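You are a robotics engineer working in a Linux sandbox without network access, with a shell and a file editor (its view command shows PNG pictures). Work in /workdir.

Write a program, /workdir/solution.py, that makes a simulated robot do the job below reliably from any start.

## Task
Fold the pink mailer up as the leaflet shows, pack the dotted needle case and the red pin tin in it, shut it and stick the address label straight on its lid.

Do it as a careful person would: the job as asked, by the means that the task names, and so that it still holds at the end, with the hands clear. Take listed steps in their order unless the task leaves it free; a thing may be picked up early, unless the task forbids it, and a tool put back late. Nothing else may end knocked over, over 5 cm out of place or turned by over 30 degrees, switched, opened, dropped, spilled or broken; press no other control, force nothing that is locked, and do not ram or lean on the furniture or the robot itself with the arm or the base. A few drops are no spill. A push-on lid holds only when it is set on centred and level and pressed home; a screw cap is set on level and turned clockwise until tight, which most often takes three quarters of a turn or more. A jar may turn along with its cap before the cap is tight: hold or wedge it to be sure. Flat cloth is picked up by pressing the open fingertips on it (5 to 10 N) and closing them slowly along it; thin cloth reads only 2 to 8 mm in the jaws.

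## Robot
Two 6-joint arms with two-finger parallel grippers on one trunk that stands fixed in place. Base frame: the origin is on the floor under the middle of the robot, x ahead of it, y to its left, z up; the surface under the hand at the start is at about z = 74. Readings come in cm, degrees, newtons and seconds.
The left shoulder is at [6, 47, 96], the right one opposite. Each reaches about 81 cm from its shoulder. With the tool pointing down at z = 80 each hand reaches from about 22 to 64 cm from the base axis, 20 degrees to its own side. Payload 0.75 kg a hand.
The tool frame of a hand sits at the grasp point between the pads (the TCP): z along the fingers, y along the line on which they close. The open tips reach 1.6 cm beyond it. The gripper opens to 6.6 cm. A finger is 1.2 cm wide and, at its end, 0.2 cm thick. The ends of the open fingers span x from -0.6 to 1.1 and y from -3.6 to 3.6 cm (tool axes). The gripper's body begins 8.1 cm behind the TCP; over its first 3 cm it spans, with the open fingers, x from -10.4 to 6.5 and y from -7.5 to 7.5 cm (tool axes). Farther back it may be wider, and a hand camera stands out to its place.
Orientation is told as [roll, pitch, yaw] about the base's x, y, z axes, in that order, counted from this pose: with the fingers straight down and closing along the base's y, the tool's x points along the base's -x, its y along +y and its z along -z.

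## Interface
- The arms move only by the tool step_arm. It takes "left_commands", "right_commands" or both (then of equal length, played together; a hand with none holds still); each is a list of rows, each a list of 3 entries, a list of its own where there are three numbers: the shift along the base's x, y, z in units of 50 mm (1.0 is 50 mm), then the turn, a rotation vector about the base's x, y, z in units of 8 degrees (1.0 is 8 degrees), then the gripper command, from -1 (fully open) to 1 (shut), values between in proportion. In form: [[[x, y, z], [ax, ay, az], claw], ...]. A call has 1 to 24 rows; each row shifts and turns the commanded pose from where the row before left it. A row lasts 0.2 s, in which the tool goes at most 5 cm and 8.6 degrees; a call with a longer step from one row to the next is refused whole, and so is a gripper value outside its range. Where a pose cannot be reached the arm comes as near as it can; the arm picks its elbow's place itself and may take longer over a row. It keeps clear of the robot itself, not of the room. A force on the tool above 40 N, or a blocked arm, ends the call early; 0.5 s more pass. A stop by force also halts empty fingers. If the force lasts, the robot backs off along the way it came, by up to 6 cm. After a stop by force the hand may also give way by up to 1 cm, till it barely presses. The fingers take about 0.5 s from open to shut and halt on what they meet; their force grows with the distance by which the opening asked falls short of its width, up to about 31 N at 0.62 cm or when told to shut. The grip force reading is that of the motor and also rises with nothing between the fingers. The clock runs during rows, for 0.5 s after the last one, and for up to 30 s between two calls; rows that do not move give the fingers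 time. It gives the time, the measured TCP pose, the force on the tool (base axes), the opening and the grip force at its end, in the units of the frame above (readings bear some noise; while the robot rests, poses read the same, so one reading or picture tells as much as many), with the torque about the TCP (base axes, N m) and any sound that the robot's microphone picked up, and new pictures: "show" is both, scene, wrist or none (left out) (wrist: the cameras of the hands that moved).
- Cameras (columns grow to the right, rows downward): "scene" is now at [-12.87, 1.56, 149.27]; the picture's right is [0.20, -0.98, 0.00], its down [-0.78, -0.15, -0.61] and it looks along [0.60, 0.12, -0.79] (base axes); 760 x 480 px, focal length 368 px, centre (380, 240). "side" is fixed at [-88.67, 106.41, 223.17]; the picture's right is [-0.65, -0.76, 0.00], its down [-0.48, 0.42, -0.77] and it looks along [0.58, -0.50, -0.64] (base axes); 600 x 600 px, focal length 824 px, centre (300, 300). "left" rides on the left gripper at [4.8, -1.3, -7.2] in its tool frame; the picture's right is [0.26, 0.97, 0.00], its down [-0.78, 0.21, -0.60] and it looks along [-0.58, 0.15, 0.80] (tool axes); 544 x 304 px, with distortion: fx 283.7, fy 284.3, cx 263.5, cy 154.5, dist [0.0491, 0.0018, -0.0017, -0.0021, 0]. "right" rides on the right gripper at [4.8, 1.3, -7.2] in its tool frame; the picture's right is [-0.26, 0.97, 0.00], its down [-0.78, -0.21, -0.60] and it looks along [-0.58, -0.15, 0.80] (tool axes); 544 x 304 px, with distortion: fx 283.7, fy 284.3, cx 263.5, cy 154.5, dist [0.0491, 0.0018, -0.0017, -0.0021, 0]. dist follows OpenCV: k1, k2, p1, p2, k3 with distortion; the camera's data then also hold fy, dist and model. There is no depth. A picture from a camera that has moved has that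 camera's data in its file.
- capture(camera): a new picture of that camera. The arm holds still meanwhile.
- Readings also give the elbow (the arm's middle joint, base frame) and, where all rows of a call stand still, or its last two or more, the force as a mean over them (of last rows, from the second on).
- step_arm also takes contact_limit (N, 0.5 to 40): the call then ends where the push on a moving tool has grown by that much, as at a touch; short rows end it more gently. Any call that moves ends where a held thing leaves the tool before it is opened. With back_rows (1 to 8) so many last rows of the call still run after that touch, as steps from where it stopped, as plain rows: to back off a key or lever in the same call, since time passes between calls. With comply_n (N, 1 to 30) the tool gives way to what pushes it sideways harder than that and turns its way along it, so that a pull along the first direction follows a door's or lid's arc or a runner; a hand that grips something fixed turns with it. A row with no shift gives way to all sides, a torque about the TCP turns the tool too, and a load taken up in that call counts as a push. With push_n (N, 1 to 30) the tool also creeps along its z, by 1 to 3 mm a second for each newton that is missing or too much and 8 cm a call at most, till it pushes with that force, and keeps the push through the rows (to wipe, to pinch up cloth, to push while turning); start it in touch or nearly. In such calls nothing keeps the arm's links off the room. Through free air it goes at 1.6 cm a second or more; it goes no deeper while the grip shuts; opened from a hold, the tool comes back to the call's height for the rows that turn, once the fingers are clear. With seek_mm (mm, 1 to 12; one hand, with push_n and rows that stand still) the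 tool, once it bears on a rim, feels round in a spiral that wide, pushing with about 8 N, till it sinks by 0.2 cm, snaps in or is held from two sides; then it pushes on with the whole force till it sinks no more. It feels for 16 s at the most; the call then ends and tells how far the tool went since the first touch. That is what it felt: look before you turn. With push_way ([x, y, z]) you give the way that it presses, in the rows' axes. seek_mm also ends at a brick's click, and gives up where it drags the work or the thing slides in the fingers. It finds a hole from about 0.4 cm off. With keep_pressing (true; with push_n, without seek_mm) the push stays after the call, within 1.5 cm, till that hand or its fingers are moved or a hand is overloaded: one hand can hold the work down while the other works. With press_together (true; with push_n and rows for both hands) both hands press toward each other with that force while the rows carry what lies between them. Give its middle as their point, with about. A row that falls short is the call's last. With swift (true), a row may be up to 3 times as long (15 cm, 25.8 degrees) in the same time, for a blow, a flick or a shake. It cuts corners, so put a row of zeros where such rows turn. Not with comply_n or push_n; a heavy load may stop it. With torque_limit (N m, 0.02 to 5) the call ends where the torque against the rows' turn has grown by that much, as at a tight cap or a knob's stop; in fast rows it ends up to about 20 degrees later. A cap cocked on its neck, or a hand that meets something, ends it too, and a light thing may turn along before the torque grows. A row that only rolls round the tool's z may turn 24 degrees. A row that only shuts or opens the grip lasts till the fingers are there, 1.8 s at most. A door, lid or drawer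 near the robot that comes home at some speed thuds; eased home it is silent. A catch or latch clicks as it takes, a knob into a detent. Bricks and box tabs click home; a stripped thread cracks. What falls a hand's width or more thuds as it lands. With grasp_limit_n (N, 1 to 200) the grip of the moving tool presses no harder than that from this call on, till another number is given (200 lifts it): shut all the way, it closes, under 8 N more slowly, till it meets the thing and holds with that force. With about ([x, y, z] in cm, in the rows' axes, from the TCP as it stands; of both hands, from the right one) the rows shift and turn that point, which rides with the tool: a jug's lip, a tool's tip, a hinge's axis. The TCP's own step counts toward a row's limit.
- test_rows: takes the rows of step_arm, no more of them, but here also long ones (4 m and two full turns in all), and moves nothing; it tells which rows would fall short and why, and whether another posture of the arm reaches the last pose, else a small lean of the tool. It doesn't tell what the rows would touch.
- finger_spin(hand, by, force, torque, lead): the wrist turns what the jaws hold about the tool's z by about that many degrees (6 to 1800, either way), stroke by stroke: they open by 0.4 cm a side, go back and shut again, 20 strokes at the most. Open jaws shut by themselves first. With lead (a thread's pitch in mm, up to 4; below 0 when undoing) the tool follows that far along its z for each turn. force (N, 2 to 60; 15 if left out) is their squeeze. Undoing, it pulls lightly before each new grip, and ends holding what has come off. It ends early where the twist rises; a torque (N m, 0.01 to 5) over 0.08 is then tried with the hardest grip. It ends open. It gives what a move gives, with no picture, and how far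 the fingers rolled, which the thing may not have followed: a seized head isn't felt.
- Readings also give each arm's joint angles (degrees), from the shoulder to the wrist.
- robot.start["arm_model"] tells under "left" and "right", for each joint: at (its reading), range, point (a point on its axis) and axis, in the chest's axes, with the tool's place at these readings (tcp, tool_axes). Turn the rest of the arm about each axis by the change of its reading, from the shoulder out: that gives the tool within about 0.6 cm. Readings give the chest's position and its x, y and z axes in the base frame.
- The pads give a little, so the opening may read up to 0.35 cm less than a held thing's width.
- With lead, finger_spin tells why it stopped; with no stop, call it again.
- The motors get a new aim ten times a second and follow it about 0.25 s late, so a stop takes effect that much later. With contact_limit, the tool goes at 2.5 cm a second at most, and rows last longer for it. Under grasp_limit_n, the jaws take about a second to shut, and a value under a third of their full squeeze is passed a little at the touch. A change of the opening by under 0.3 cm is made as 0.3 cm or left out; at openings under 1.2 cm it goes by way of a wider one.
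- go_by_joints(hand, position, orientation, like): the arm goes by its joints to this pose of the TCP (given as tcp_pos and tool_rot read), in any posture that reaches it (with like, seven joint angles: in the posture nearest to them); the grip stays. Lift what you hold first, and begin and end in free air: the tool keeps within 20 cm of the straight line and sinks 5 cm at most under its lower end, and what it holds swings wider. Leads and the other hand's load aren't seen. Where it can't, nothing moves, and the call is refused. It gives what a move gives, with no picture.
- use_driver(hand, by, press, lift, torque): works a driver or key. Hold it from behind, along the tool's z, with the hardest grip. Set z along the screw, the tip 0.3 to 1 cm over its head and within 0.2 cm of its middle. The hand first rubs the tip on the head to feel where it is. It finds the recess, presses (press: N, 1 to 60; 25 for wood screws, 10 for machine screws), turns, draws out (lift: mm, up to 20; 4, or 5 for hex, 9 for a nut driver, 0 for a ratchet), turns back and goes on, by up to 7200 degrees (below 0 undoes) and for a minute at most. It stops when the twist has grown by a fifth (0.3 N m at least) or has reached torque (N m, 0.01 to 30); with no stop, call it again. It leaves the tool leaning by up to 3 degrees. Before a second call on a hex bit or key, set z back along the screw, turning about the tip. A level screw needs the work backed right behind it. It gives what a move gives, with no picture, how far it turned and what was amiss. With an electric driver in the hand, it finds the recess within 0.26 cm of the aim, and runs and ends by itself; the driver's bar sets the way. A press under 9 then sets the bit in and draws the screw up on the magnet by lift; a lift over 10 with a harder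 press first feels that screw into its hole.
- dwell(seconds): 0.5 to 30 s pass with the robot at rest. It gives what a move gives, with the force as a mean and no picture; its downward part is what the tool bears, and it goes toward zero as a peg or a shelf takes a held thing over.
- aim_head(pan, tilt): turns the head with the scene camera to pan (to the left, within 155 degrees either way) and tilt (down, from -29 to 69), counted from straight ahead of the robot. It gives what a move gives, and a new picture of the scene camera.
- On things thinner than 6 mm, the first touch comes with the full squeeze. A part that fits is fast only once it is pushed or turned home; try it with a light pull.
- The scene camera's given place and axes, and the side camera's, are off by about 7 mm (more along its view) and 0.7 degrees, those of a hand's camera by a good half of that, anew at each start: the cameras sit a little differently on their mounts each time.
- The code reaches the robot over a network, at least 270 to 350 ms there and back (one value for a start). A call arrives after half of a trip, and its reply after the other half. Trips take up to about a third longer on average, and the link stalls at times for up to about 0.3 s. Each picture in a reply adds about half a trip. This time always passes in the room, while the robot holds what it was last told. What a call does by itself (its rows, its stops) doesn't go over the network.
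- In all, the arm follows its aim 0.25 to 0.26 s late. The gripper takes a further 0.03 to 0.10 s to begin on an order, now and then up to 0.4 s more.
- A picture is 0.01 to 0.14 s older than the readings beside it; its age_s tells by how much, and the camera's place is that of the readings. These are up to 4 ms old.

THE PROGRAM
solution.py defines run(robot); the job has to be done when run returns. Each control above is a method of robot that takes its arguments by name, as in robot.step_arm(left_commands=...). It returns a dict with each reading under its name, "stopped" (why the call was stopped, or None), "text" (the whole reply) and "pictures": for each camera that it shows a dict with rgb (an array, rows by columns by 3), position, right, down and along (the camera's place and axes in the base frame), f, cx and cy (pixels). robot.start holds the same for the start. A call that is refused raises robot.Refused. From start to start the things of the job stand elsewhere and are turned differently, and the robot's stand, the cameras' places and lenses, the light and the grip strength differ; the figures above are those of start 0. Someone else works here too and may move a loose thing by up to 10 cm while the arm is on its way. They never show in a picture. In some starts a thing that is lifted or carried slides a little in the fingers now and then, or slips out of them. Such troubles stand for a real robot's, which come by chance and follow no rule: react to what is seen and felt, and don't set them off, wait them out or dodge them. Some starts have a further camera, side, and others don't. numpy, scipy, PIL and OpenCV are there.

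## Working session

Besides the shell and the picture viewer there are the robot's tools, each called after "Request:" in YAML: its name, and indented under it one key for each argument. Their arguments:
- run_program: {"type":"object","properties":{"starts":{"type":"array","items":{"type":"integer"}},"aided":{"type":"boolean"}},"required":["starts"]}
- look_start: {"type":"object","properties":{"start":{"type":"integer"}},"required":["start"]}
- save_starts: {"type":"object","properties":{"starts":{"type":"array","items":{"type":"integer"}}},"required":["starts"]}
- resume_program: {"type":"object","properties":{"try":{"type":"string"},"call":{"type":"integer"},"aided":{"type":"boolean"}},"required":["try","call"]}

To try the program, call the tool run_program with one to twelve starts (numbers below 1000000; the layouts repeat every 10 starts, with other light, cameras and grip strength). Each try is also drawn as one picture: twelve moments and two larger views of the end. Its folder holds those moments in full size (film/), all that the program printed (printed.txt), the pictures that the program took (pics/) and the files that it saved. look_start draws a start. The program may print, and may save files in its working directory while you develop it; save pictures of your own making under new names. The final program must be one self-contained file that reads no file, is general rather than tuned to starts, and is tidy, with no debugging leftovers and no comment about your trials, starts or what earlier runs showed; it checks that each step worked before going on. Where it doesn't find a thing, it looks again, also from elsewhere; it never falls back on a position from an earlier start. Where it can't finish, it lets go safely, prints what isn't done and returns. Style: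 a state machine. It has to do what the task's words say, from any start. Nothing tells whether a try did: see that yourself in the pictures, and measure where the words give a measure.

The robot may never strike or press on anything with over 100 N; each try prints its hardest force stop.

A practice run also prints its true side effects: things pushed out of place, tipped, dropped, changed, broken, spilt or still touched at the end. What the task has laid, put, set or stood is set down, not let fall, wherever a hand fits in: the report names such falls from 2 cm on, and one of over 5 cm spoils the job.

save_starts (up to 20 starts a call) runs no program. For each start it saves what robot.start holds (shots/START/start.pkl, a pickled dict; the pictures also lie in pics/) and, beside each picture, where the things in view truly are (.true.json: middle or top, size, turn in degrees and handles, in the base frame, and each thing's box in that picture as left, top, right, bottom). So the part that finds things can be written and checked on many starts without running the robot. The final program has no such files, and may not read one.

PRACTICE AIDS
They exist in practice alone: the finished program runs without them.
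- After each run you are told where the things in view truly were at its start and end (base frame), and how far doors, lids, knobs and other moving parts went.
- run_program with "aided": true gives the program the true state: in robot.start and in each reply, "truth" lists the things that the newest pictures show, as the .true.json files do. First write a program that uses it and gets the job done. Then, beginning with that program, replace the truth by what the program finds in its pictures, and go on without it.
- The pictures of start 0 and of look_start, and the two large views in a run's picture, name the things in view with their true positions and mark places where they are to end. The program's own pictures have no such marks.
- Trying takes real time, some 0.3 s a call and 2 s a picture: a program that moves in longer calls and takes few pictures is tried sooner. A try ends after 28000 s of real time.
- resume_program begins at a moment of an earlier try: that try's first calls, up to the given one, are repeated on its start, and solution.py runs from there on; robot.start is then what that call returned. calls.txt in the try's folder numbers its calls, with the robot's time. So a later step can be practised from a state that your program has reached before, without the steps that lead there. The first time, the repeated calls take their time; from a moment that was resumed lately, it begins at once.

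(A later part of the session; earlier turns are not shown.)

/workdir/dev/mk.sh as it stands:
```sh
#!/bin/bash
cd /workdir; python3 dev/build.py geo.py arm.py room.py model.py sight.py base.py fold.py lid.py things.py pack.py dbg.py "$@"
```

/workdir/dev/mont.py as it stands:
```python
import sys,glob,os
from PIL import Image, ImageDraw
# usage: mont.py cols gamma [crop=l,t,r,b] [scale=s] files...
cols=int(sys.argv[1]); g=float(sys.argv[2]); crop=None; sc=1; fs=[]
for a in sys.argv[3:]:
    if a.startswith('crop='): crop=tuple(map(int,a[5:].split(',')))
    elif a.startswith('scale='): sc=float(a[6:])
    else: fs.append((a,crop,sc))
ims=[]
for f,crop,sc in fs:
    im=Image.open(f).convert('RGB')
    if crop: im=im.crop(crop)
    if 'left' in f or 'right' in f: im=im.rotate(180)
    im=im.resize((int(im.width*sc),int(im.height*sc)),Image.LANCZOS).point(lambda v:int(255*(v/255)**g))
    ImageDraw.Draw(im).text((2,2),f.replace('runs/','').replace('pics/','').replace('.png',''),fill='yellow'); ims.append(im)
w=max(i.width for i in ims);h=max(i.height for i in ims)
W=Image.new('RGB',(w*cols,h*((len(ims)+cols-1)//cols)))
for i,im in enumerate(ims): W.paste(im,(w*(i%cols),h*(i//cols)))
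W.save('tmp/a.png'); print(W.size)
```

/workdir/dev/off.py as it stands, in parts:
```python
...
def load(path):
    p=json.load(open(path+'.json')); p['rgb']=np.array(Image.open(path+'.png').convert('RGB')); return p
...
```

```bash
cd /workdir/dev; cat pack.py dbg.py build.py d.sh v.sh dry.py
```

```text
# ------------------------------------------------------- packing, labelling

BERTHS = {"needle case": (-3.2, 0.4), "pin tin": (3.2, 0.3)}    # where the things lie in the box, (u, v)
LABEL_U, LABEL_V, BITE = 2.3, 15.55, 1.2                        # the label's place on the lid; how much of it is pinched


def tell(seen):
    return seen and (seen.place, round(seen.yaw, 1), round(seen.misfit, 2), round(seen.whole, 2))


class Packer(Closer):
    def find(self, name):
        """Looks for a loose thing with the head, the hands drawn aside in various ways, then with a hand."""
        level = self.level + FEEDER * (name == "label")
        arm = self.right if name == "label" else self.left
        for aside, pan in ((vec(0, 0, 0), 0), (vec(-2, 9, 8), 15), (vec(-1, -24, 9), 15)):
            poses = {hand: self.rest_pose(hand) for hand in self.arms}
            poses[arm] = poses[arm][0] + aside * (1, arm.side, 1), poses[arm][1]
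            self.travel(poses, OPEN, grasp_limit_n=200)
            self.note(self.robot.aim_head(pan=pan * arm.side, tilt=52))
            seen = spot(name, self.view("scene"), level)
            self.report("  find", name, tell(seen))
            if seen:
                return seen
        for x, y in ((34, 24), (50, 24), (34, 38), (50, 38)):
            self.travel({arm: (vec(x, y * arm.side, 100), leaning(Z, -X))}, show="wrist")
            seen = spot(name, self.view(arm.name), level, 0.3)
            if seen:
                return seen
        raise Failed(f"the {name} is not to be seen")

    def inspect(self, arm, thing, R, distance=9):
        """Looks at a thing from close by, following it if it has been moved; None if it is not seen."""
        for _ in range(3):
            self.travel({arm: (gaze(arm, thing.place + Z, R, distance), R)}, OPEN, show="wrist", grasp_limit_n=200)
            seen = spot(thing.name, self.view(arm.name), thing.place[2], 0.3, thing.place)
            self.report("  inspect", thing.name, tell(seen))
            if seen is None or np.linalg.norm(seen.place - thing.place) < 2.5:
                return seen
            thing = seen
        return None

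    def packing_stance(self):
        return leaning(Z - 0.2 * self.box.v, self.box.v)

    def grasp_stance(self, arm, thing):
        """The best tool axes for taking a thing across its width."""
        ways = [thing.along, -thing.along] if thing.name == "needle case" else [vec(*way, 0) for way in COMPASS[::3]]
        out, card = unit((thing.place - arm.points[0]) * (1, 1, 0)), self.box.edges()[0]
        roll, options = arm.posture(self.box.place, self.packing_stance())[0][5], []
        for way in ways:
            for lean in (0, 0.1, 0.2):
                R = leaning(Z - 0.2 * way - lean * (out - way * (out @ way)), way)
                body = np.vstack([hull(thing.place, R), hull(gaze(arm, thing.place + Z, R, 9), R)])
                free = min(ease(arm, thing.place + 9 * Z, R), ease(arm, thing.place, R),
                           5 * gap(body, card), 5 * clearance(body, self.blocks), 12)
                options.append((free - 40 * lean - 0.02 * abs(arm.posture(thing.place, R)[0][5] - roll), R))
                if free == 12:
                    break
        return max(options, key=lambda option: option[0])[1]

    def pick(self, arm, thing):
        """Takes a thing from the board; True if it is in the jaws."""
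        R = self.grasp_stance(arm, thing)
        for close in (False, True):
            if close:
                self.go(arm, Way(thing.place + 4 * Z, R), Way(thing.place + 2.8 * Z, rows=3), Way(), show="wrist")
                seen = spot(thing.name, self.view(arm.name), thing.place[2], 0.3, thing.place, 2.5)
                self.report("  near", tell(seen))
            else:
                seen = self.inspect(arm, thing, R)
            if seen is None:
                return False
            thing = seen
            if thing.name == "needle case":
                twist = (thing.yaw - np.degrees(np.arctan2(R[1, 0], R[0, 0])) + 90) % 180 - 90
                if abs(twist) > 25:
                    return False
                R = turn(Z * twist) @ R
        tip = vec(*thing.place[:2], self.level + 0.3 if thing.place[2] > self.level - 0.6 else self.level - 0.3)
        self.go(arm, Way(tip + 2 * Z, R, rows=2), Way(tip + 0.6 * Z, rows=3), Way(tip, rows=3), Way())
        self.grip(arm, SHUT, 25)
        self.report("  picked", arm.width, arm.tip - tip, arm.force)
        return abs(arm.width - THINGS[thing.name][2]) < 0.5

    def stow(self, arm, name):
        """Carries the thing in the jaws low to the box and sets it down inside, tilted clear of the side wall."""
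        watcher, (start, _) = self.other(arm), arm.pose()
        above, side = max(start[2] - self.level, 0.2), np.sign(BERTHS[name][0])
        self.go(arm, Way(start + 2.7 * Z, rows=4), holding=True)
        self.move({arm: arm.swing_to(vec(*self.box.at(-25, -1)[:2], start[2] + 2.7), self.packing_stance()),
                   watcher: watcher.swing_to(*self.look_pose(1))}, step=2.5, holding=True, show="wrist")
        self.glance(watcher)
        box, R = self.box, turn(-12 * side * self.box.v) @ self.packing_stance()
        berth = box.at(*BERTHS[name], SKIN + above + 0.5)
        hover = berth - 6.7 * (R[:, 2] - box.v * (R[:, 2] @ box.v))
        self.go(arm, Way(box.at(-15, 0, 7.3 + above)), Way(hover + 0.2 * Z), Way(hover, R, rows=2), Way(), step=2, holding=True, show="wrist")
        tip, axes = arm.pose()
        axes = axes @ turn(-11.3 * Y) @ np.diag([1.0, -1, -1])
        seen = spot(name, self.view(arm.name).within(tip, axes), -above, 0.3, -above * Z, 4)
        self.report("  held", arm.width, tell(seen))
        shift = box.v * (0 if seen is None else np.clip(-seen.place[0], -1.0, 1.0))
        self.go(arm, Way(0.8 * hover + 0.2 * berth + shift, rows=2), Way(0.15 * hover + 0.85 * berth + shift, rows=5),
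                Way(berth + shift - 0.1 * Z, rows=4), Way(), free=False, holding=True)
        self.report("  down", box.local(arm.tip), arm.force, arm.width)
        self.insist(arm, Way(), Way(berth + shift, grip=jaws(arm.width + 0.7), rows=3), Way(rows=2),
                    Way(berth + shift - 2.5 * R[:, 2], rows=3), Way(berth + shift - 7 * R[:, 2]))
        self.report("  released")

    def lies_inside(self, arm, name):
        """Whether a thing shows on the floor of the box from one of two places above it."""
        box = self.box
        for u, lean in ((0.6 * BERTHS[name][0], 0), (-3, 22)):
            self.travel({arm: (box.at(u, -1, 8), turn(-lean * box.v) @ self.packing_stance())}, OPEN, show="wrist", grasp_limit_n=200)
            seen = spot(name, self.view(arm.name), box.place[2] + SKIN, 0.3, box.place, 6.5)
            self.report("  lies", tell(seen), seen and box.local(seen.place))
            if seen:
                break
        self.go(arm, Way(box.at(-19, -1.5, 11)))
        return seen is not None

    @staticmethod
    def label_stance(along, rise):
        """Tool axes for fingers that point along a label, dipping by this angle, one above the other."""
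        return aim(along * cos(rise) - Z * sin(rise), np.cross(along, Z))

    def take_label(self, arm, label):
        """Pinches the end of the label that stands over the feeder's edge, and peels it off."""
        label = self.inspect(arm, label, self.label_stance(label.along, 78), 8)
        if label is None or abs(label.yaw) > 45:
            return False
        along, R = label.along, self.label_stance(label.along, 30)
        tip = label.place - (3.75 - BITE) * along
        self.go(arm, Way(tip + 6 * Z, self.label_stance(along, 42)), Way(rows=2), swing=3)
        self.go(arm, Way(tip - 1.8 * along + 3.5 * Z, grip=jaws(3.6)), Way(tip - 1.8 * along + 0.5 * Z, rows=3), Way(), show="wrist")
        seen = spot("label", self.view(arm.name), label.place[2], 0.3, label.place)
        self.report("  near", tell(seen))
        if seen and seen.whole > 0.55 and seen.along @ along > 0.99 and np.linalg.norm(seen.place - label.place) < 1.2:
            tip = seen.place - (3.75 - BITE) * along
        self.go(arm, Way(tip - 1.0 * along, self.label_stance(along, 38), rows=2), Way(tip, R, rows=4), Way(),
                Way(grip=jaws(1.5), rows=2), Way(grip=SHUT, rows=5))
        self.report("  pinched", arm.width, arm.force)
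        self.go(arm, *[Way(tip + up * Z + on * along, rows=5) for up, on in ((1.5, 0.2), (3.5, 0.8), (6, 1.5))])
        return True

    def held_label(self, arm, view):
        """The middle of the far edge of the label in the jaws and the way in which it points, or None."""
        tip, R = arm.pose()
        axes = turn(-4 * R[:, 0]) @ np.column_stack([R[:, 2], -R[:, 0], -R[:, 1]])
        seen = spot("label", view.within(tip, axes), 0, 0.3, (3.75 - BITE) * X, 3)
        self.report("  in hand", tell(seen))
        return seen and (tip + axes @ (seen.place + 3.75 * seen.along), axes @ seen.along)

    def lay_label(self, arm, helper):
        """Sets the far edge of the label on the lid, lays it down towards the near edge and lets it go under the other hand."""
        box = self.box
        middle = box.at(LABEL_U, LABEL_V, -SKIN, "lid")
        far, R, reach = middle + 3.75 * box.v, self.label_stance(box.v, 30), 7.5 - BITE
        watch = stance(box, -1, 40, 0, 90)
        self.go(arm, *arm.swing_to(far - reach * R[:, 2] + 6 * Z, R), step=2.5)
        self.travel({arm: (far - reach * R[:, 2] + 2 * Z, R), helper: (gaze(helper, middle + 2 * Z, watch, 10), watch)}, show="wrist")
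        view = self.view(helper.name)
        held = self.held_label(arm, view)
        if held is None:
            return False
        edge, way = held
        twist = turn(Z * np.degrees(np.arctan2(way @ box.u, way @ box.v)))
        chord, R = twist @ (arm.tip - edge), twist @ arm.pose()[1]
        self.report("  chord", box.local(edge), chord @ box.R, rotvec(twist))
        slope, ways = np.degrees(np.arctan2(chord[2], -chord @ box.v)), [Way(far + chord + 0.8 * Z, R, rows=3), Way(far + chord, rows=4)]
        for k in np.linspace(0, 1, 5)[1:]:
            ways.append(Way(far + (1 - 0.01 * k) * turn(k * (slope - 5) * box.u) @ chord, turn(4 * k * box.u) @ R, rows=3))
        self.go(arm, *ways[:2], show="wrist")
        self.report("  edge down", arm.force)
        self.go(arm, *ways[2:], Way(), show="wrist")
        self.view(helper.name)
        self.report("  laid", box.local(arm.tip), arm.force)
        press = stance(box, -1, 30, -8, 90)
        self.approach({helper: (middle + 1.8 * box.v + 0.1 * Z, press)}, {helper: SHUT}, 5)
        self.press(helper, 7)
        tip, R = arm.aimed
        self.insist(arm, Way(), Way(tip + 0.35 * Z, grip=jaws(0.9), rows=4), Way(rows=2), 
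                    Way(tip + 1.4 * Z - 1.8 * box.v, self.label_stance(box.v, 42), rows=7), Way(tip + 4 * Z - 2.4 * box.v + 8 * box.u))
        self.report("  let go")
        self.travel({arm: (box.at(15, -2, 14), self.label_stance(X, 90))})
        return True

    def smooth_label(self, arm, holder):
        """Strokes the label down from its far end to its near one while the other hand holds the box."""
        box = self.box
        middle, R = box.at(LABEL_U, LABEL_V, -SKIN, "lid"), stance(box, -1, 22, 0, 90)
        self.approach({holder: (box.at(8.1, 0, 5.8), stance(box, 1, 40, 0, -90))}, {holder: SHUT}, 4)
        self.press(holder, 20)
        for aside in (0, -2, 2):
            start = middle + (aside + 0.4) * box.u + 3.2 * box.v + 0.3 * Z
            self.go(arm, Way(push=np.zeros(3)), Way(arm.aimed[0] * (1, 1, 0) + (middle[2] + 2) * Z, grip=SHUT, rows=2),
                    Way(start + 1.7 * Z, R, rows=3), Way(start, rows=3))
            self.go(arm, Way(rows=4), Way(start - 6.4 * box.v, rows=13), Way(), free=False, push_n=4, push_way=[0, 0, -1])
            self.report("  stroked", box.local(arm.tip), arm.force)
        self.leave(arm, holder, back=7)
        self.travel({arm: (gaze(arm, middle, R, 9), R), holder: self.look_pose(1)}, OPEN, show="wrist")
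        seen = spot("label", self.view(arm.name), middle[2], 0.3, middle, 4)
        self.report("  label", tell(seen), seen and box.local(seen.place))
        return seen
ARM_MODEL={'left': {'at': [42.39, 14.3, 0.0, 82.33, 0.0, 84.36, 42.16], 'range': [[-175.0, 175.0], [-104.0, 70.0], [0.0, 0.0], [2.0, 178.0], [-175.0, 175.0], [-105.0, 126.0], [-175.0, 175.0]], 'point': [[6.0, 47.0, -4.8], [6.0, 47.0, 0.0], [6.0, 47.0, 0.0], [15.73, 38.11, 27.6], [30.41, 24.72, 25.29], [37.74, 18.02, 24.14], [37.61, 18.15, 13.66]], 'axis': [[0.0, 0.0, -1.0], [0.6742, 0.7386, 0.0], [0.0, 0.0, 0.0], [0.6742, 0.7386, 0.0], [-0.7336, 0.6697, 0.1155], [0.6742, 0.7386, 0.0], [0.0128, -0.0117, 0.9999]], 'slides': [False, False, False, False, False, False, False], 'tcp': [37.49, 18.26, 4.16], 'tool_axes': [[-0.9999, 0.0032, 0.0121], [0.0033, 0.9999, 0.0116], [-0.012, 0.0117, -0.9999]]}, 'right': {'at': [51.75, 15.18, 0.0, 77.61, 0.17, 88.13, 51.47], 'range': [[-175.0, 175.0], [-104.0, 70.0], [0.0, 0.0], [2.0, 178.0], [-175.0, 175.0], [-105.0, 126.0], [-175.0, 175.0]], 'point': [[6.0, -47.0, -4.81], [6.0, -47.0, 0.0], [6.0, -47.0, 0.0], [14.42, -36.32, 27.39], [26.79, -20.63, 26.42], [32.97, -12.79, 25.93], [32.84, -12.9, 15.46]], 'axis': [[0.0, 0.0, 1.0], [-0.7853, 0.6191, 0.0], [0.0, 0.0, 0.0], [-0.7853, 0.6191, 0.0], [0.6184, 0.7844, -0.0487], [-0.7852, 0.6192, 0.003], [-0.0123, -0.0108, -0.9999]], 'slides': [False, False, False, False, False, False, False], 'tcp': [32.73, -13.0, 5.96], 'tool_axes': [[-0.9999, -0.0038, 0.0116], [-0.004, 0.9999, -0.0107], [-0.0115, -0.0108, -0.9999]]}}
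import time,pickle
np.set_printoptions(precision=2,suppress=True,linewidth=200)
LOG=[];T={}
KNOWN={'t','taken','chest position','chest axes','head pan, tilt'}|{h+'_'+k for h in HANDS for k in ['tcp_pos','tool_rot','force','wrist_torque','gripper_width','gripper_force','joint angles','elbow']}
class Spy:
    def __init__(s,r): s.r=r; s.start=dict(r.start); print('model' if 'arm_model' in s.start else 'nomodel',end=' '); s.start.setdefault('arm_model',ARM_MODEL); s.Refused=r.Refused; s.log('start',r.start,{})
    def log(s,n,r,k):
        T['now']=set()
        for t in r.get('truth') or []: T[t['name']]=t; T['now'].add(t['name'])
        LOG.append({a:(v if a!='pictures' else {c:{a:b for a,b in p.items() if a!='rgb'} for c,p in v.items()}) for a,v in r.items()}); LOG[-1].update(real=time.time(),call=n,args=k)
        for l in r['text'].split('\n'):
            if l.split(':')[0] in KNOWN or any(w in l for w in('joints allow','mean force','still pressing','changed by as much','stops so far')): continue
            print('   !',len(LOG)-1,l[:200])
        return r
    def __getattr__(s,n): return lambda **k:s.log(n,getattr(s.r,n)(**k),k)
def tstate():
    if 'pink mailer' not in T: return ''
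    m=T['pink mailer']; ab=lambda n:''.join(w[0] for w in n.split()[2:]).upper()
    return f"M{m['centre']}{m['yaw']:.0f}/{m['tilt']} "+' '.join(f"{ab(n)}={T[n]['now']:.0f}" for n in sorted(T['now']) if 'now' in T[n] and abs(T[n]['now'])>1.5)
WATCH=[]
def watch():
    t=T.get(WATCH[0]); m=T.get('pink mailer')
    if not t or not m: return ''
    c,u,v=tframe(); d=vec(*t['centre'])-c
    return f"{'' if WATCH[0] in T['now'] else 'old '}{t['centre']} uvz{vec(d@u,d@v,d[2])} yaw{t['yaw']-m['yaw']:.0f}/{t['tilt']} M{m['centre']}{m['yaw']:.0f}"
def tframe():
    m=T['pink mailer']; c=vec(*m['centre']); c[2]=74.9; y=m['yaw']
    return c,vec(cos(y),sin(y),0),vec(-sin(y),cos(y),0)
def run(robot):
    import sys,traceback
    old=sys.stdout; sys.stdout=open('out.txt','w'); t0=time.time()
    try: main(Spy(robot))
    except Exception as e: print('EXC',repr(e),[(f.name,f.lineno) for f in traceback.extract_tb(e.__traceback__)[1:]])
    finally:
        print('real',round(time.time()-t0)); sys.stdout.close(); sys.stdout=old
        pickle.dump(LOG,open('log.pkl','wb'))
class Job(Packer):
    def report(self,*w):
        print(*w, '|',tstate() if not WATCH or w[0]=='look' else watch()) if T else print(*w)
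        if w[0]=='look':
            b=self.box; print('     n',len(LOG)-1,'t',round(self.reply['t']),b.place,round(b.yaw,1),{short(n):round(a) for n,a in b.angle.items() if abs(a)>2})
def short(n): return n if isinstance(n,str) else 'LR'[n[1]>0]+''.join(w[0] for w in n[0].split())
OFFSET=[0]
def save(j,stage):
    if 'DRY' in globals(): return
    last=max(i for i,r in enumerate(LOG) if r['call']!='capture')
    extra={k:v for k,v in vars(j).items() if k not in('robot','left','right','arms','reply','belief')}
    pickle.dump(dict(t=j.reply['t'],tip=j.reply['left_tcp_pos'],stage=stage,call=last+OFFSET[0],state=j.belief.state,cover=j.belief.cover,arms=[dict(vars(a)) for a in j.arms],extra=extra),open(f'ck{stage}_{last+OFFSET[0]}.pkl','wb'))
def restore(j):
    import base64,zlib
    if 'DRY' in globals() or j.reply['t']<1: return None
    c=min(pickle.loads(zlib.decompress(base64.b64decode(CK))),key=lambda c:abs(c['t']-j.reply['t'])+np.abs(np.subtract(c['tip'],j.reply['left_tcp_pos'])).sum())
    j.belief.state,j.belief.cover=c['state'],c['cover']; vars(j).update(c['extra']); OFFSET[0]=c['call']
    for a,v in zip(j.arms,c['arms']): vars(a).update(v)
    print('restored',c['stage'],c['call'],c['t'],j.reply['t']); return c['stage']
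import sys,glob,pickle,os,json
tab=json.load(open('dev/starts.json')) if os.path.exists('dev/starts.json') else {}
for f in glob.glob('shots/*/start.pkl'):
    s=f.split('/')[1]
    if s not in tab:
        d=pickle.load(open(f,'rb')); tab[s]=[d['pictures']['scene']['f'],d['head pan, tilt'][0]]
json.dump(tab,open('dev/starts.json','w'))
import zlib,base64
src=''.join(open('dev/'+f).read()+'\n' for f in sys.argv[1:] if f.endswith('.py'))
src+='CK='+repr(base64.b64encode(zlib.compress(pickle.dumps([pickle.load(open(f,'rb')) for f in sys.argv[1:] if f.endswith('.pkl')]))))+'\n'
src+='STARTS='+repr({int(k):v for k,v in tab.items()})+'''
def which(robot):
    try: k=(robot.start['pictures']['scene']['f'],robot.start['head pan, tilt'][0])
    except Exception: return -1
    return min(STARTS,key=lambda s:abs(STARTS[s][0]-k[0])+abs(STARTS[s][1]-k[1]))
'''
open('solution.py','w').write(src); compile(src,'s','exec')
#!/bin/bash
# d.sh starts first_stage : compact dry-run warnings
cd /workdir; python3 dev/dry.py $1 2>&1 | awk -v s="## stage ${2:-0}" '$0==s{p=1} /== start/{p=(s=="## stage 0");print;next} p||/rror|File/' | grep "\[[a-z_]*:\|==\|rror\|File\|^sim" | sed -E "s/[lr] finger-(front|tuck|lid|\('(rim|wing)', -?1\)) -?0\.[0-9] @[0-9]+;? ?//g; s/[lr] rail-tuck -?0\.[0-9] @[0-9]+;? ?//g; s/[lr] tips-table 0\.[0-9] @[0-9]+;? ?//g${X:+; $X}" | grep -v "\] *$" | uniq | cut -c1-${W:-170} | head -${N:-40}
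#!/bin/bash
cd /workdir; dev/o.sh $1 | sed -E 's/ (L|R)(BE|FE|IW|OW|WT)=[0-9]+//g; s/.(Ro|Rr|Ri|Rfe|Rbe|Lo|Lr|Li|Lfe|Lbe).: [0-9]+,? ?//g; s/array\(//g; s/[()]//g'
# dry run: python3 dev/dry.py start  (uses solution.py; perfect robot, belief = expectation)
import sys,pickle,json,glob,numpy as np
from scipy.spatial import cKDTree
from scipy import ndimage
G={}; exec(open('/workdir/solution.py').read(),G); globals().update({k:v for k,v in G.items() if not k.startswith('__')})
np.set_printoptions(precision=1,suppress=True,linewidth=200)
def truth(s):
    T={}
    for k in (s%10,s%10+10):
        for f in glob.glob(f'/workdir/shots/{k}/pics/*.true.json'):
            for t in json.load(open(f))['things']: T[t['name']]=t
    return T
def dense(width,side):
    P=[];K=[]
    def box(k,xs,ys,ds):
        for x in xs:
            for y in ys:
                for d in ds: P.append((x,y,-d)); K.append(k)
    L=lambda a,b:np.linspace(a,b,int(abs(b-a)/.7)+2)
    for d in np.arange(0,9.6,.5):
        for s in (-1,1): box('tip' if d<3.1 else 'finger',L(-min(.6+.42*d,3.5),min(.6+.15*d,1.7)),s*(width/2+L(0,min(.2+.25*d+.3*max(d-4,0),2.6))),[d])
    box('rail',L(-3,2.3),L(-7.5,7.5),[9.7,10.8,12])
    box('cube',L(3.7,6.2),L(-1.1,1.1)-1.3*side,[8.3,9.3,10.3])
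    for x,d in ((-10.6,12.3),(-9.6,11.9),(-8.7,11.5),(-7.7,12.4),(-6.7,13.4),(-10.2,13.4),(-9.7,14.5),(-7.8,15),(-6,15.5),(-4.7,14)): box('d405',[x],L(-2.3,2.3),[d])
    for a in range(0,360,30): box('wrist',[3.3*cos(a)],[3.3*sin(a)],L(13,24))
    return np.array(P),np.array(K)
DT=[ndimage.distance_transform_edt(np.pad(CHART!=k,300,constant_values=True))/20 for k in range(len(NAMES))]
def to_panels(box,P):
    out=[]
    for k,n in enumerate(NAMES):
        R,t=box.frames[n]; l=(P-t)@R
        r=np.clip(((l[:,1]+12)*20+300.5).astype(int),0,1359); c=np.clip(((l[:,0]+21)*20+300.5).astype(int),0,1439)
        out.append(np.hypot(DT[k][r,c],l[:,2])-SKIN)
    return np.array(out)
def to_box(P,lo,hi): return np.linalg.norm(np.maximum(np.maximum(lo-P,P-hi),0),axis=1)
class Dry:
    class Refused(Exception): pass
    def __init__(s,n):
        s.start=pickle.load(open(f'/workdir/shots/{n}/start.pkl','rb')); s.T=truth(n); s.t=0; s.calls=0
        s.arms={h:Arm(h,s.start) for h in HANDS}; s.cmd={h:a.tcp(a.q) for h,a in s.arms.items()}; s.w={h:6.6 for h in HANDS}
    def reply(s,dt):
        s.t+=dt+.9; s.calls+=1; s.w={h:max(w,.2) for h,w in s.w.items()}; r=dict(t=s.t,stopped=None,text='',pictures={})
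        for h,a in s.arms.items():
            p,R=a.tcp(a.q); M=R@DOWN.T; q=np.zeros(7); q[JOINTS]=a.q
            r.update({h+'_tcp_pos':p,h+'_tool_rot':np.degrees([np.arctan2(M[2,1],M[2,2]),-np.arcsin(M[2,0]),np.arctan2(M[1,0],M[0,0])]),h+'_joint angles':q,h+'_force':[0,0,0],h+'_gripper_width':s.w[h],h+'_gripper_force':0})
        return r
    def step_arm(s,**k):
        for h,a in s.arms.items():
            rows=k.get(h+'_commands',[]); assert len(rows)<=24
            for sh,tw,g in rows:
                assert np.linalg.norm(sh)<=1 and np.linalg.norm(tw)*8<=8.6 and abs(g)<=1,(sh,tw,g)
                p,R=s.cmd[h]; s.cmd[h]=p,R=p+5*np.array(sh),turn(8*np.array(tw))@R; a.q=a.inverse(p+R@TIP,R,a.q)[0]; s.w[h]=(1-g)/2*6.6 if k.get('grasp_limit_n')!=6 else 5.3
        return s.reply(.2*max(len(k.get(h+'_commands',[])) for h in HANDS))
    def dwell(s,seconds): return s.reply(seconds)
    def __getattr__(s,n): return lambda **k:s.reply(.5)
LAST=[None]; _bent=Mailer.bent; _way=Way.__init__; _move=Body.move
def bent(self,a): LAST[0]=_bent(self,a); return LAST[0]
def way(self,*a,**k): _way(self,*a,**k); self.shape,LAST[0]=LAST[0],None
Mailer.bent=bent; Way.__init__=way
LIM=float(sys.argv[2]) if len(sys.argv)>2 else .6
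def move(self,paths,step=3.0,swing=6.0,**k):
    worst={}; f=sys._getframe(1)
    while f.f_code.co_name in('go','travel','touch','approach','leave','hold','press'): f=f.f_back
    def low(key,v,info=''):
        if v<worst.get(key,(1e9,))[0]: worst[key]=(v,info)
    lab=self.robot.T['address label']['centre']; save={a:(a.goal,a.grip,a.push) for a in self.arms}; box=self.box
    for i in range(max(len(w) for w in paths.values())):
        leg={a:w[i:i+1] for a,w in paths.items()}; shapes=[w[0].shape for w in leg.values() if w and w[0].shape is not None]
        if shapes: box=shapes[0]
        rows=self.spread(leg,1.5,6); n=len(next(iter(rows.values())))
        for j in range(n):
            for a in rows:
                tip,R,a.grip,a.push=rows[a][j]; q0=a.goal; a.goal,miss=a.solve(tip,R,a.goal); h=a.name[0]
                low(h+' reach',LIM+.05-miss,f'@{i}'); low(h+' q5',abs(a.goal[4])/20,f'{a.goal} @{i}'); low(h+' limit',np.abs(a.goal[:,None]-a.limits).min()/5,f'{a.goal} @{i}')
            if shapes and j<n-1: continue
            P={}
            for a in self.arms:
                p,K=dense((1-a.grip)/2*6.6,a.side); tip,R=a.aimed; P[a]=p=tip+p@R.T; h=a.name[0]; m=K!='tip'
                if a not in rows and not shapes: continue
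                d=to_panels(box,p[m]); k0,k1=np.unravel_index(d.argmin(),d.shape); low(f'{h} {K[m][k1]}-{NAMES[k0]}',d.min(),f'@{i}')
                low(h+' table',(p[m,2]-box.place[2]+SKIN).min(),f'{K[m][p[m,2].argmin()]}@{i}'); low(h+' tips-table',(p[:,2]-box.place[2]+SKIN).min()+LIM+.15,f'@{i}')
                d=to_box(p[m],vec(lab[0]-1.5,lab[1]-6,0),vec(lab[0]+10.5,lab[1]+6,82.4)); low(h+' feeder',d.min()-.7,f'{K[m][d.argmin()]}@{i}')
                d=to_box(p,vec(-20,-60,70),vec(18,60,83.3)); low(h+' plate',d.min()-.7,f'{K[d.argmin()]}@{i}')
            low('hands',cKDTree(P[self.left]).query(P[self.right])[0].min()-1,f'@{i}')
    for a in self.arms: a.goal,a.grip,a.push=save[a]
    bad=[f'{k} {v:.1f} {i}' for k,(v,i) in worst.items() if v<LIM]
    if bad: print(f'    [{f.f_code.co_name}:{f.f_lineno}]','; '.join(bad))
    LAST[0]=None
    return _move(self,paths,step,swing,**k)
Body.move=move
class V0:
    arm=None
    def within(s,o,a): return 'frame'
def fake_spot(name,view,level,doubt=0.1,near=None,within=14.):
    t=object.__new__(Thing); t.name=name; t.misfit=0; t.whole=1
    tr=ROBOT.T[{'label':'address label','needle case':'dotted needle case','pin tin':'red pin tin'}[name]]
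    t.yaw=0 if view=='frame' else (tr['yaw']+90*(name=='label')+90)%180-90
    t.place=vec(*tr['centre'][:2],level) if near is None else np.array(near,float)
    return t
G['spot']=fake_spot
Base.view=lambda s,n:V0()
def observe(self,*a,**k): return 1.0
Belief.observe=observe
def search(self,view,span=0):
    if not getattr(self,'seen',0): m=ROBOT.T['pink mailer']; self.state[POSE]=*m['centre'][:2],75.04,m['yaw']; self.seen=1
    return 1.0
Belief.search=search
for n in sys.argv[1].split(','):
    print('== start',n); ROBOT=Dry(int(n)); G['DRY']=ROBOT; G['dry_main'](ROBOT); print('sim time',round(ROBOT.t),'calls',ROBOT.calls)
```

```bash
cd /workdir; python3 - <<'E'
import json,glob
for s in (0,8,3):
    for f in glob.glob(f'shots/{s}/pics/*scene*.true.json'):
        for t in json.load(open(f))['things']:
            if 'now' not in t: print(s,t['name'],t.get('centre'),t.get('size'),t.get('yaw'),t.get('tilt'))
E
python3 dev/mont.py 2 1 shots/0/pics/000_scene.png shots/8/pics/000_scene.png; dev/mk.sh e24.py; N=60 dev/d.sh 0,8 | awk '/lift_edge|take_flap|drag|calibrate|place|==|look/' | head -30
```

```text
0 pink mailer [40.1, -9.2, 75.0] [16.6, 10.3, 0.3] 5.0 0
0 dotted needle case [56.9, 28.1, 75.7] [8.0, 5.2, 1.6] 62.0 0
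0 pink mailer inside None [12.2, 7.6] 5.0 None
0 red pin tin [32.0, 26.2, 75.7] [5.0, 5.0, 1.6] -23.0 0
0 address label [40.8, -29.2, 82.4] [6.0, 7.5, 0.0] -91.0 0
0 label feeder [45.3, -29.3, 78.6] [12.0, 11.8, 7.5] -91.0 0
0 black project board [41.0, -0.2, 74.4] [72.0, 37.0, 0.9] -91.0 0
8 pink mailer [44.4, -12.6, 75.0] [16.6, 10.3, 0.3] 10.0 0
8 dotted needle case [50.4, 23.7, 75.7] [8.0, 5.2, 1.6] -48.0 0
8 pink mailer inside None [12.2, 7.6] 10.0 None
8 red pin tin [28.3, 17.2, 75.7] [5.0, 5.0, 1.6] 116.0 0
8 address label [41.8, -37.1, 82.4] [6.0, 7.5, 0.0] -90.0 0
8 black project board [41.3, -8.1, 74.4] [72.0, 37.0, 0.9] -90.0 0
3 pink mailer [31.0, 3.3, 75.0] [16.6, 10.3, 0.3] -63.0 0
3 dotted needle case [49.7, 36.8, 75.7] [8.0, 5.2, 1.6] 57.0 0
3 pink mailer inside None [12.2, 7.6] -63.0 None
3 red pin tin [36.6, 40.0, 75.3] [5.0, 5.0, 1.6] -25.0 12
3 address label [36.9, -27.0, 82.4] [6.0, 7.5, 0.0] -90.0 0
3 black project board [36.1, 2.0, 74.4] [72.0, 37.0, 0.9] -90.0 0
(1520, 480)
== start 0
    [take_flap:1089] hands -0.6 @0
    [take_flap:1093] hands 0.1 @1
    [drag:1104] l finger-('inner', -1) -0.1 @1; 
== start 8
    [calibrate:870] l reach -1.9 @3; l limit 0.2 [  39.    68.8   11.2   12.4   94.3 -139.7] @3
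    [calibrate:870] l limit 0.3 [  38.8   68.5   11.8   13.6   94.5 -134.9] @0
    [take_flap:1089] hands -0.9 @0
```

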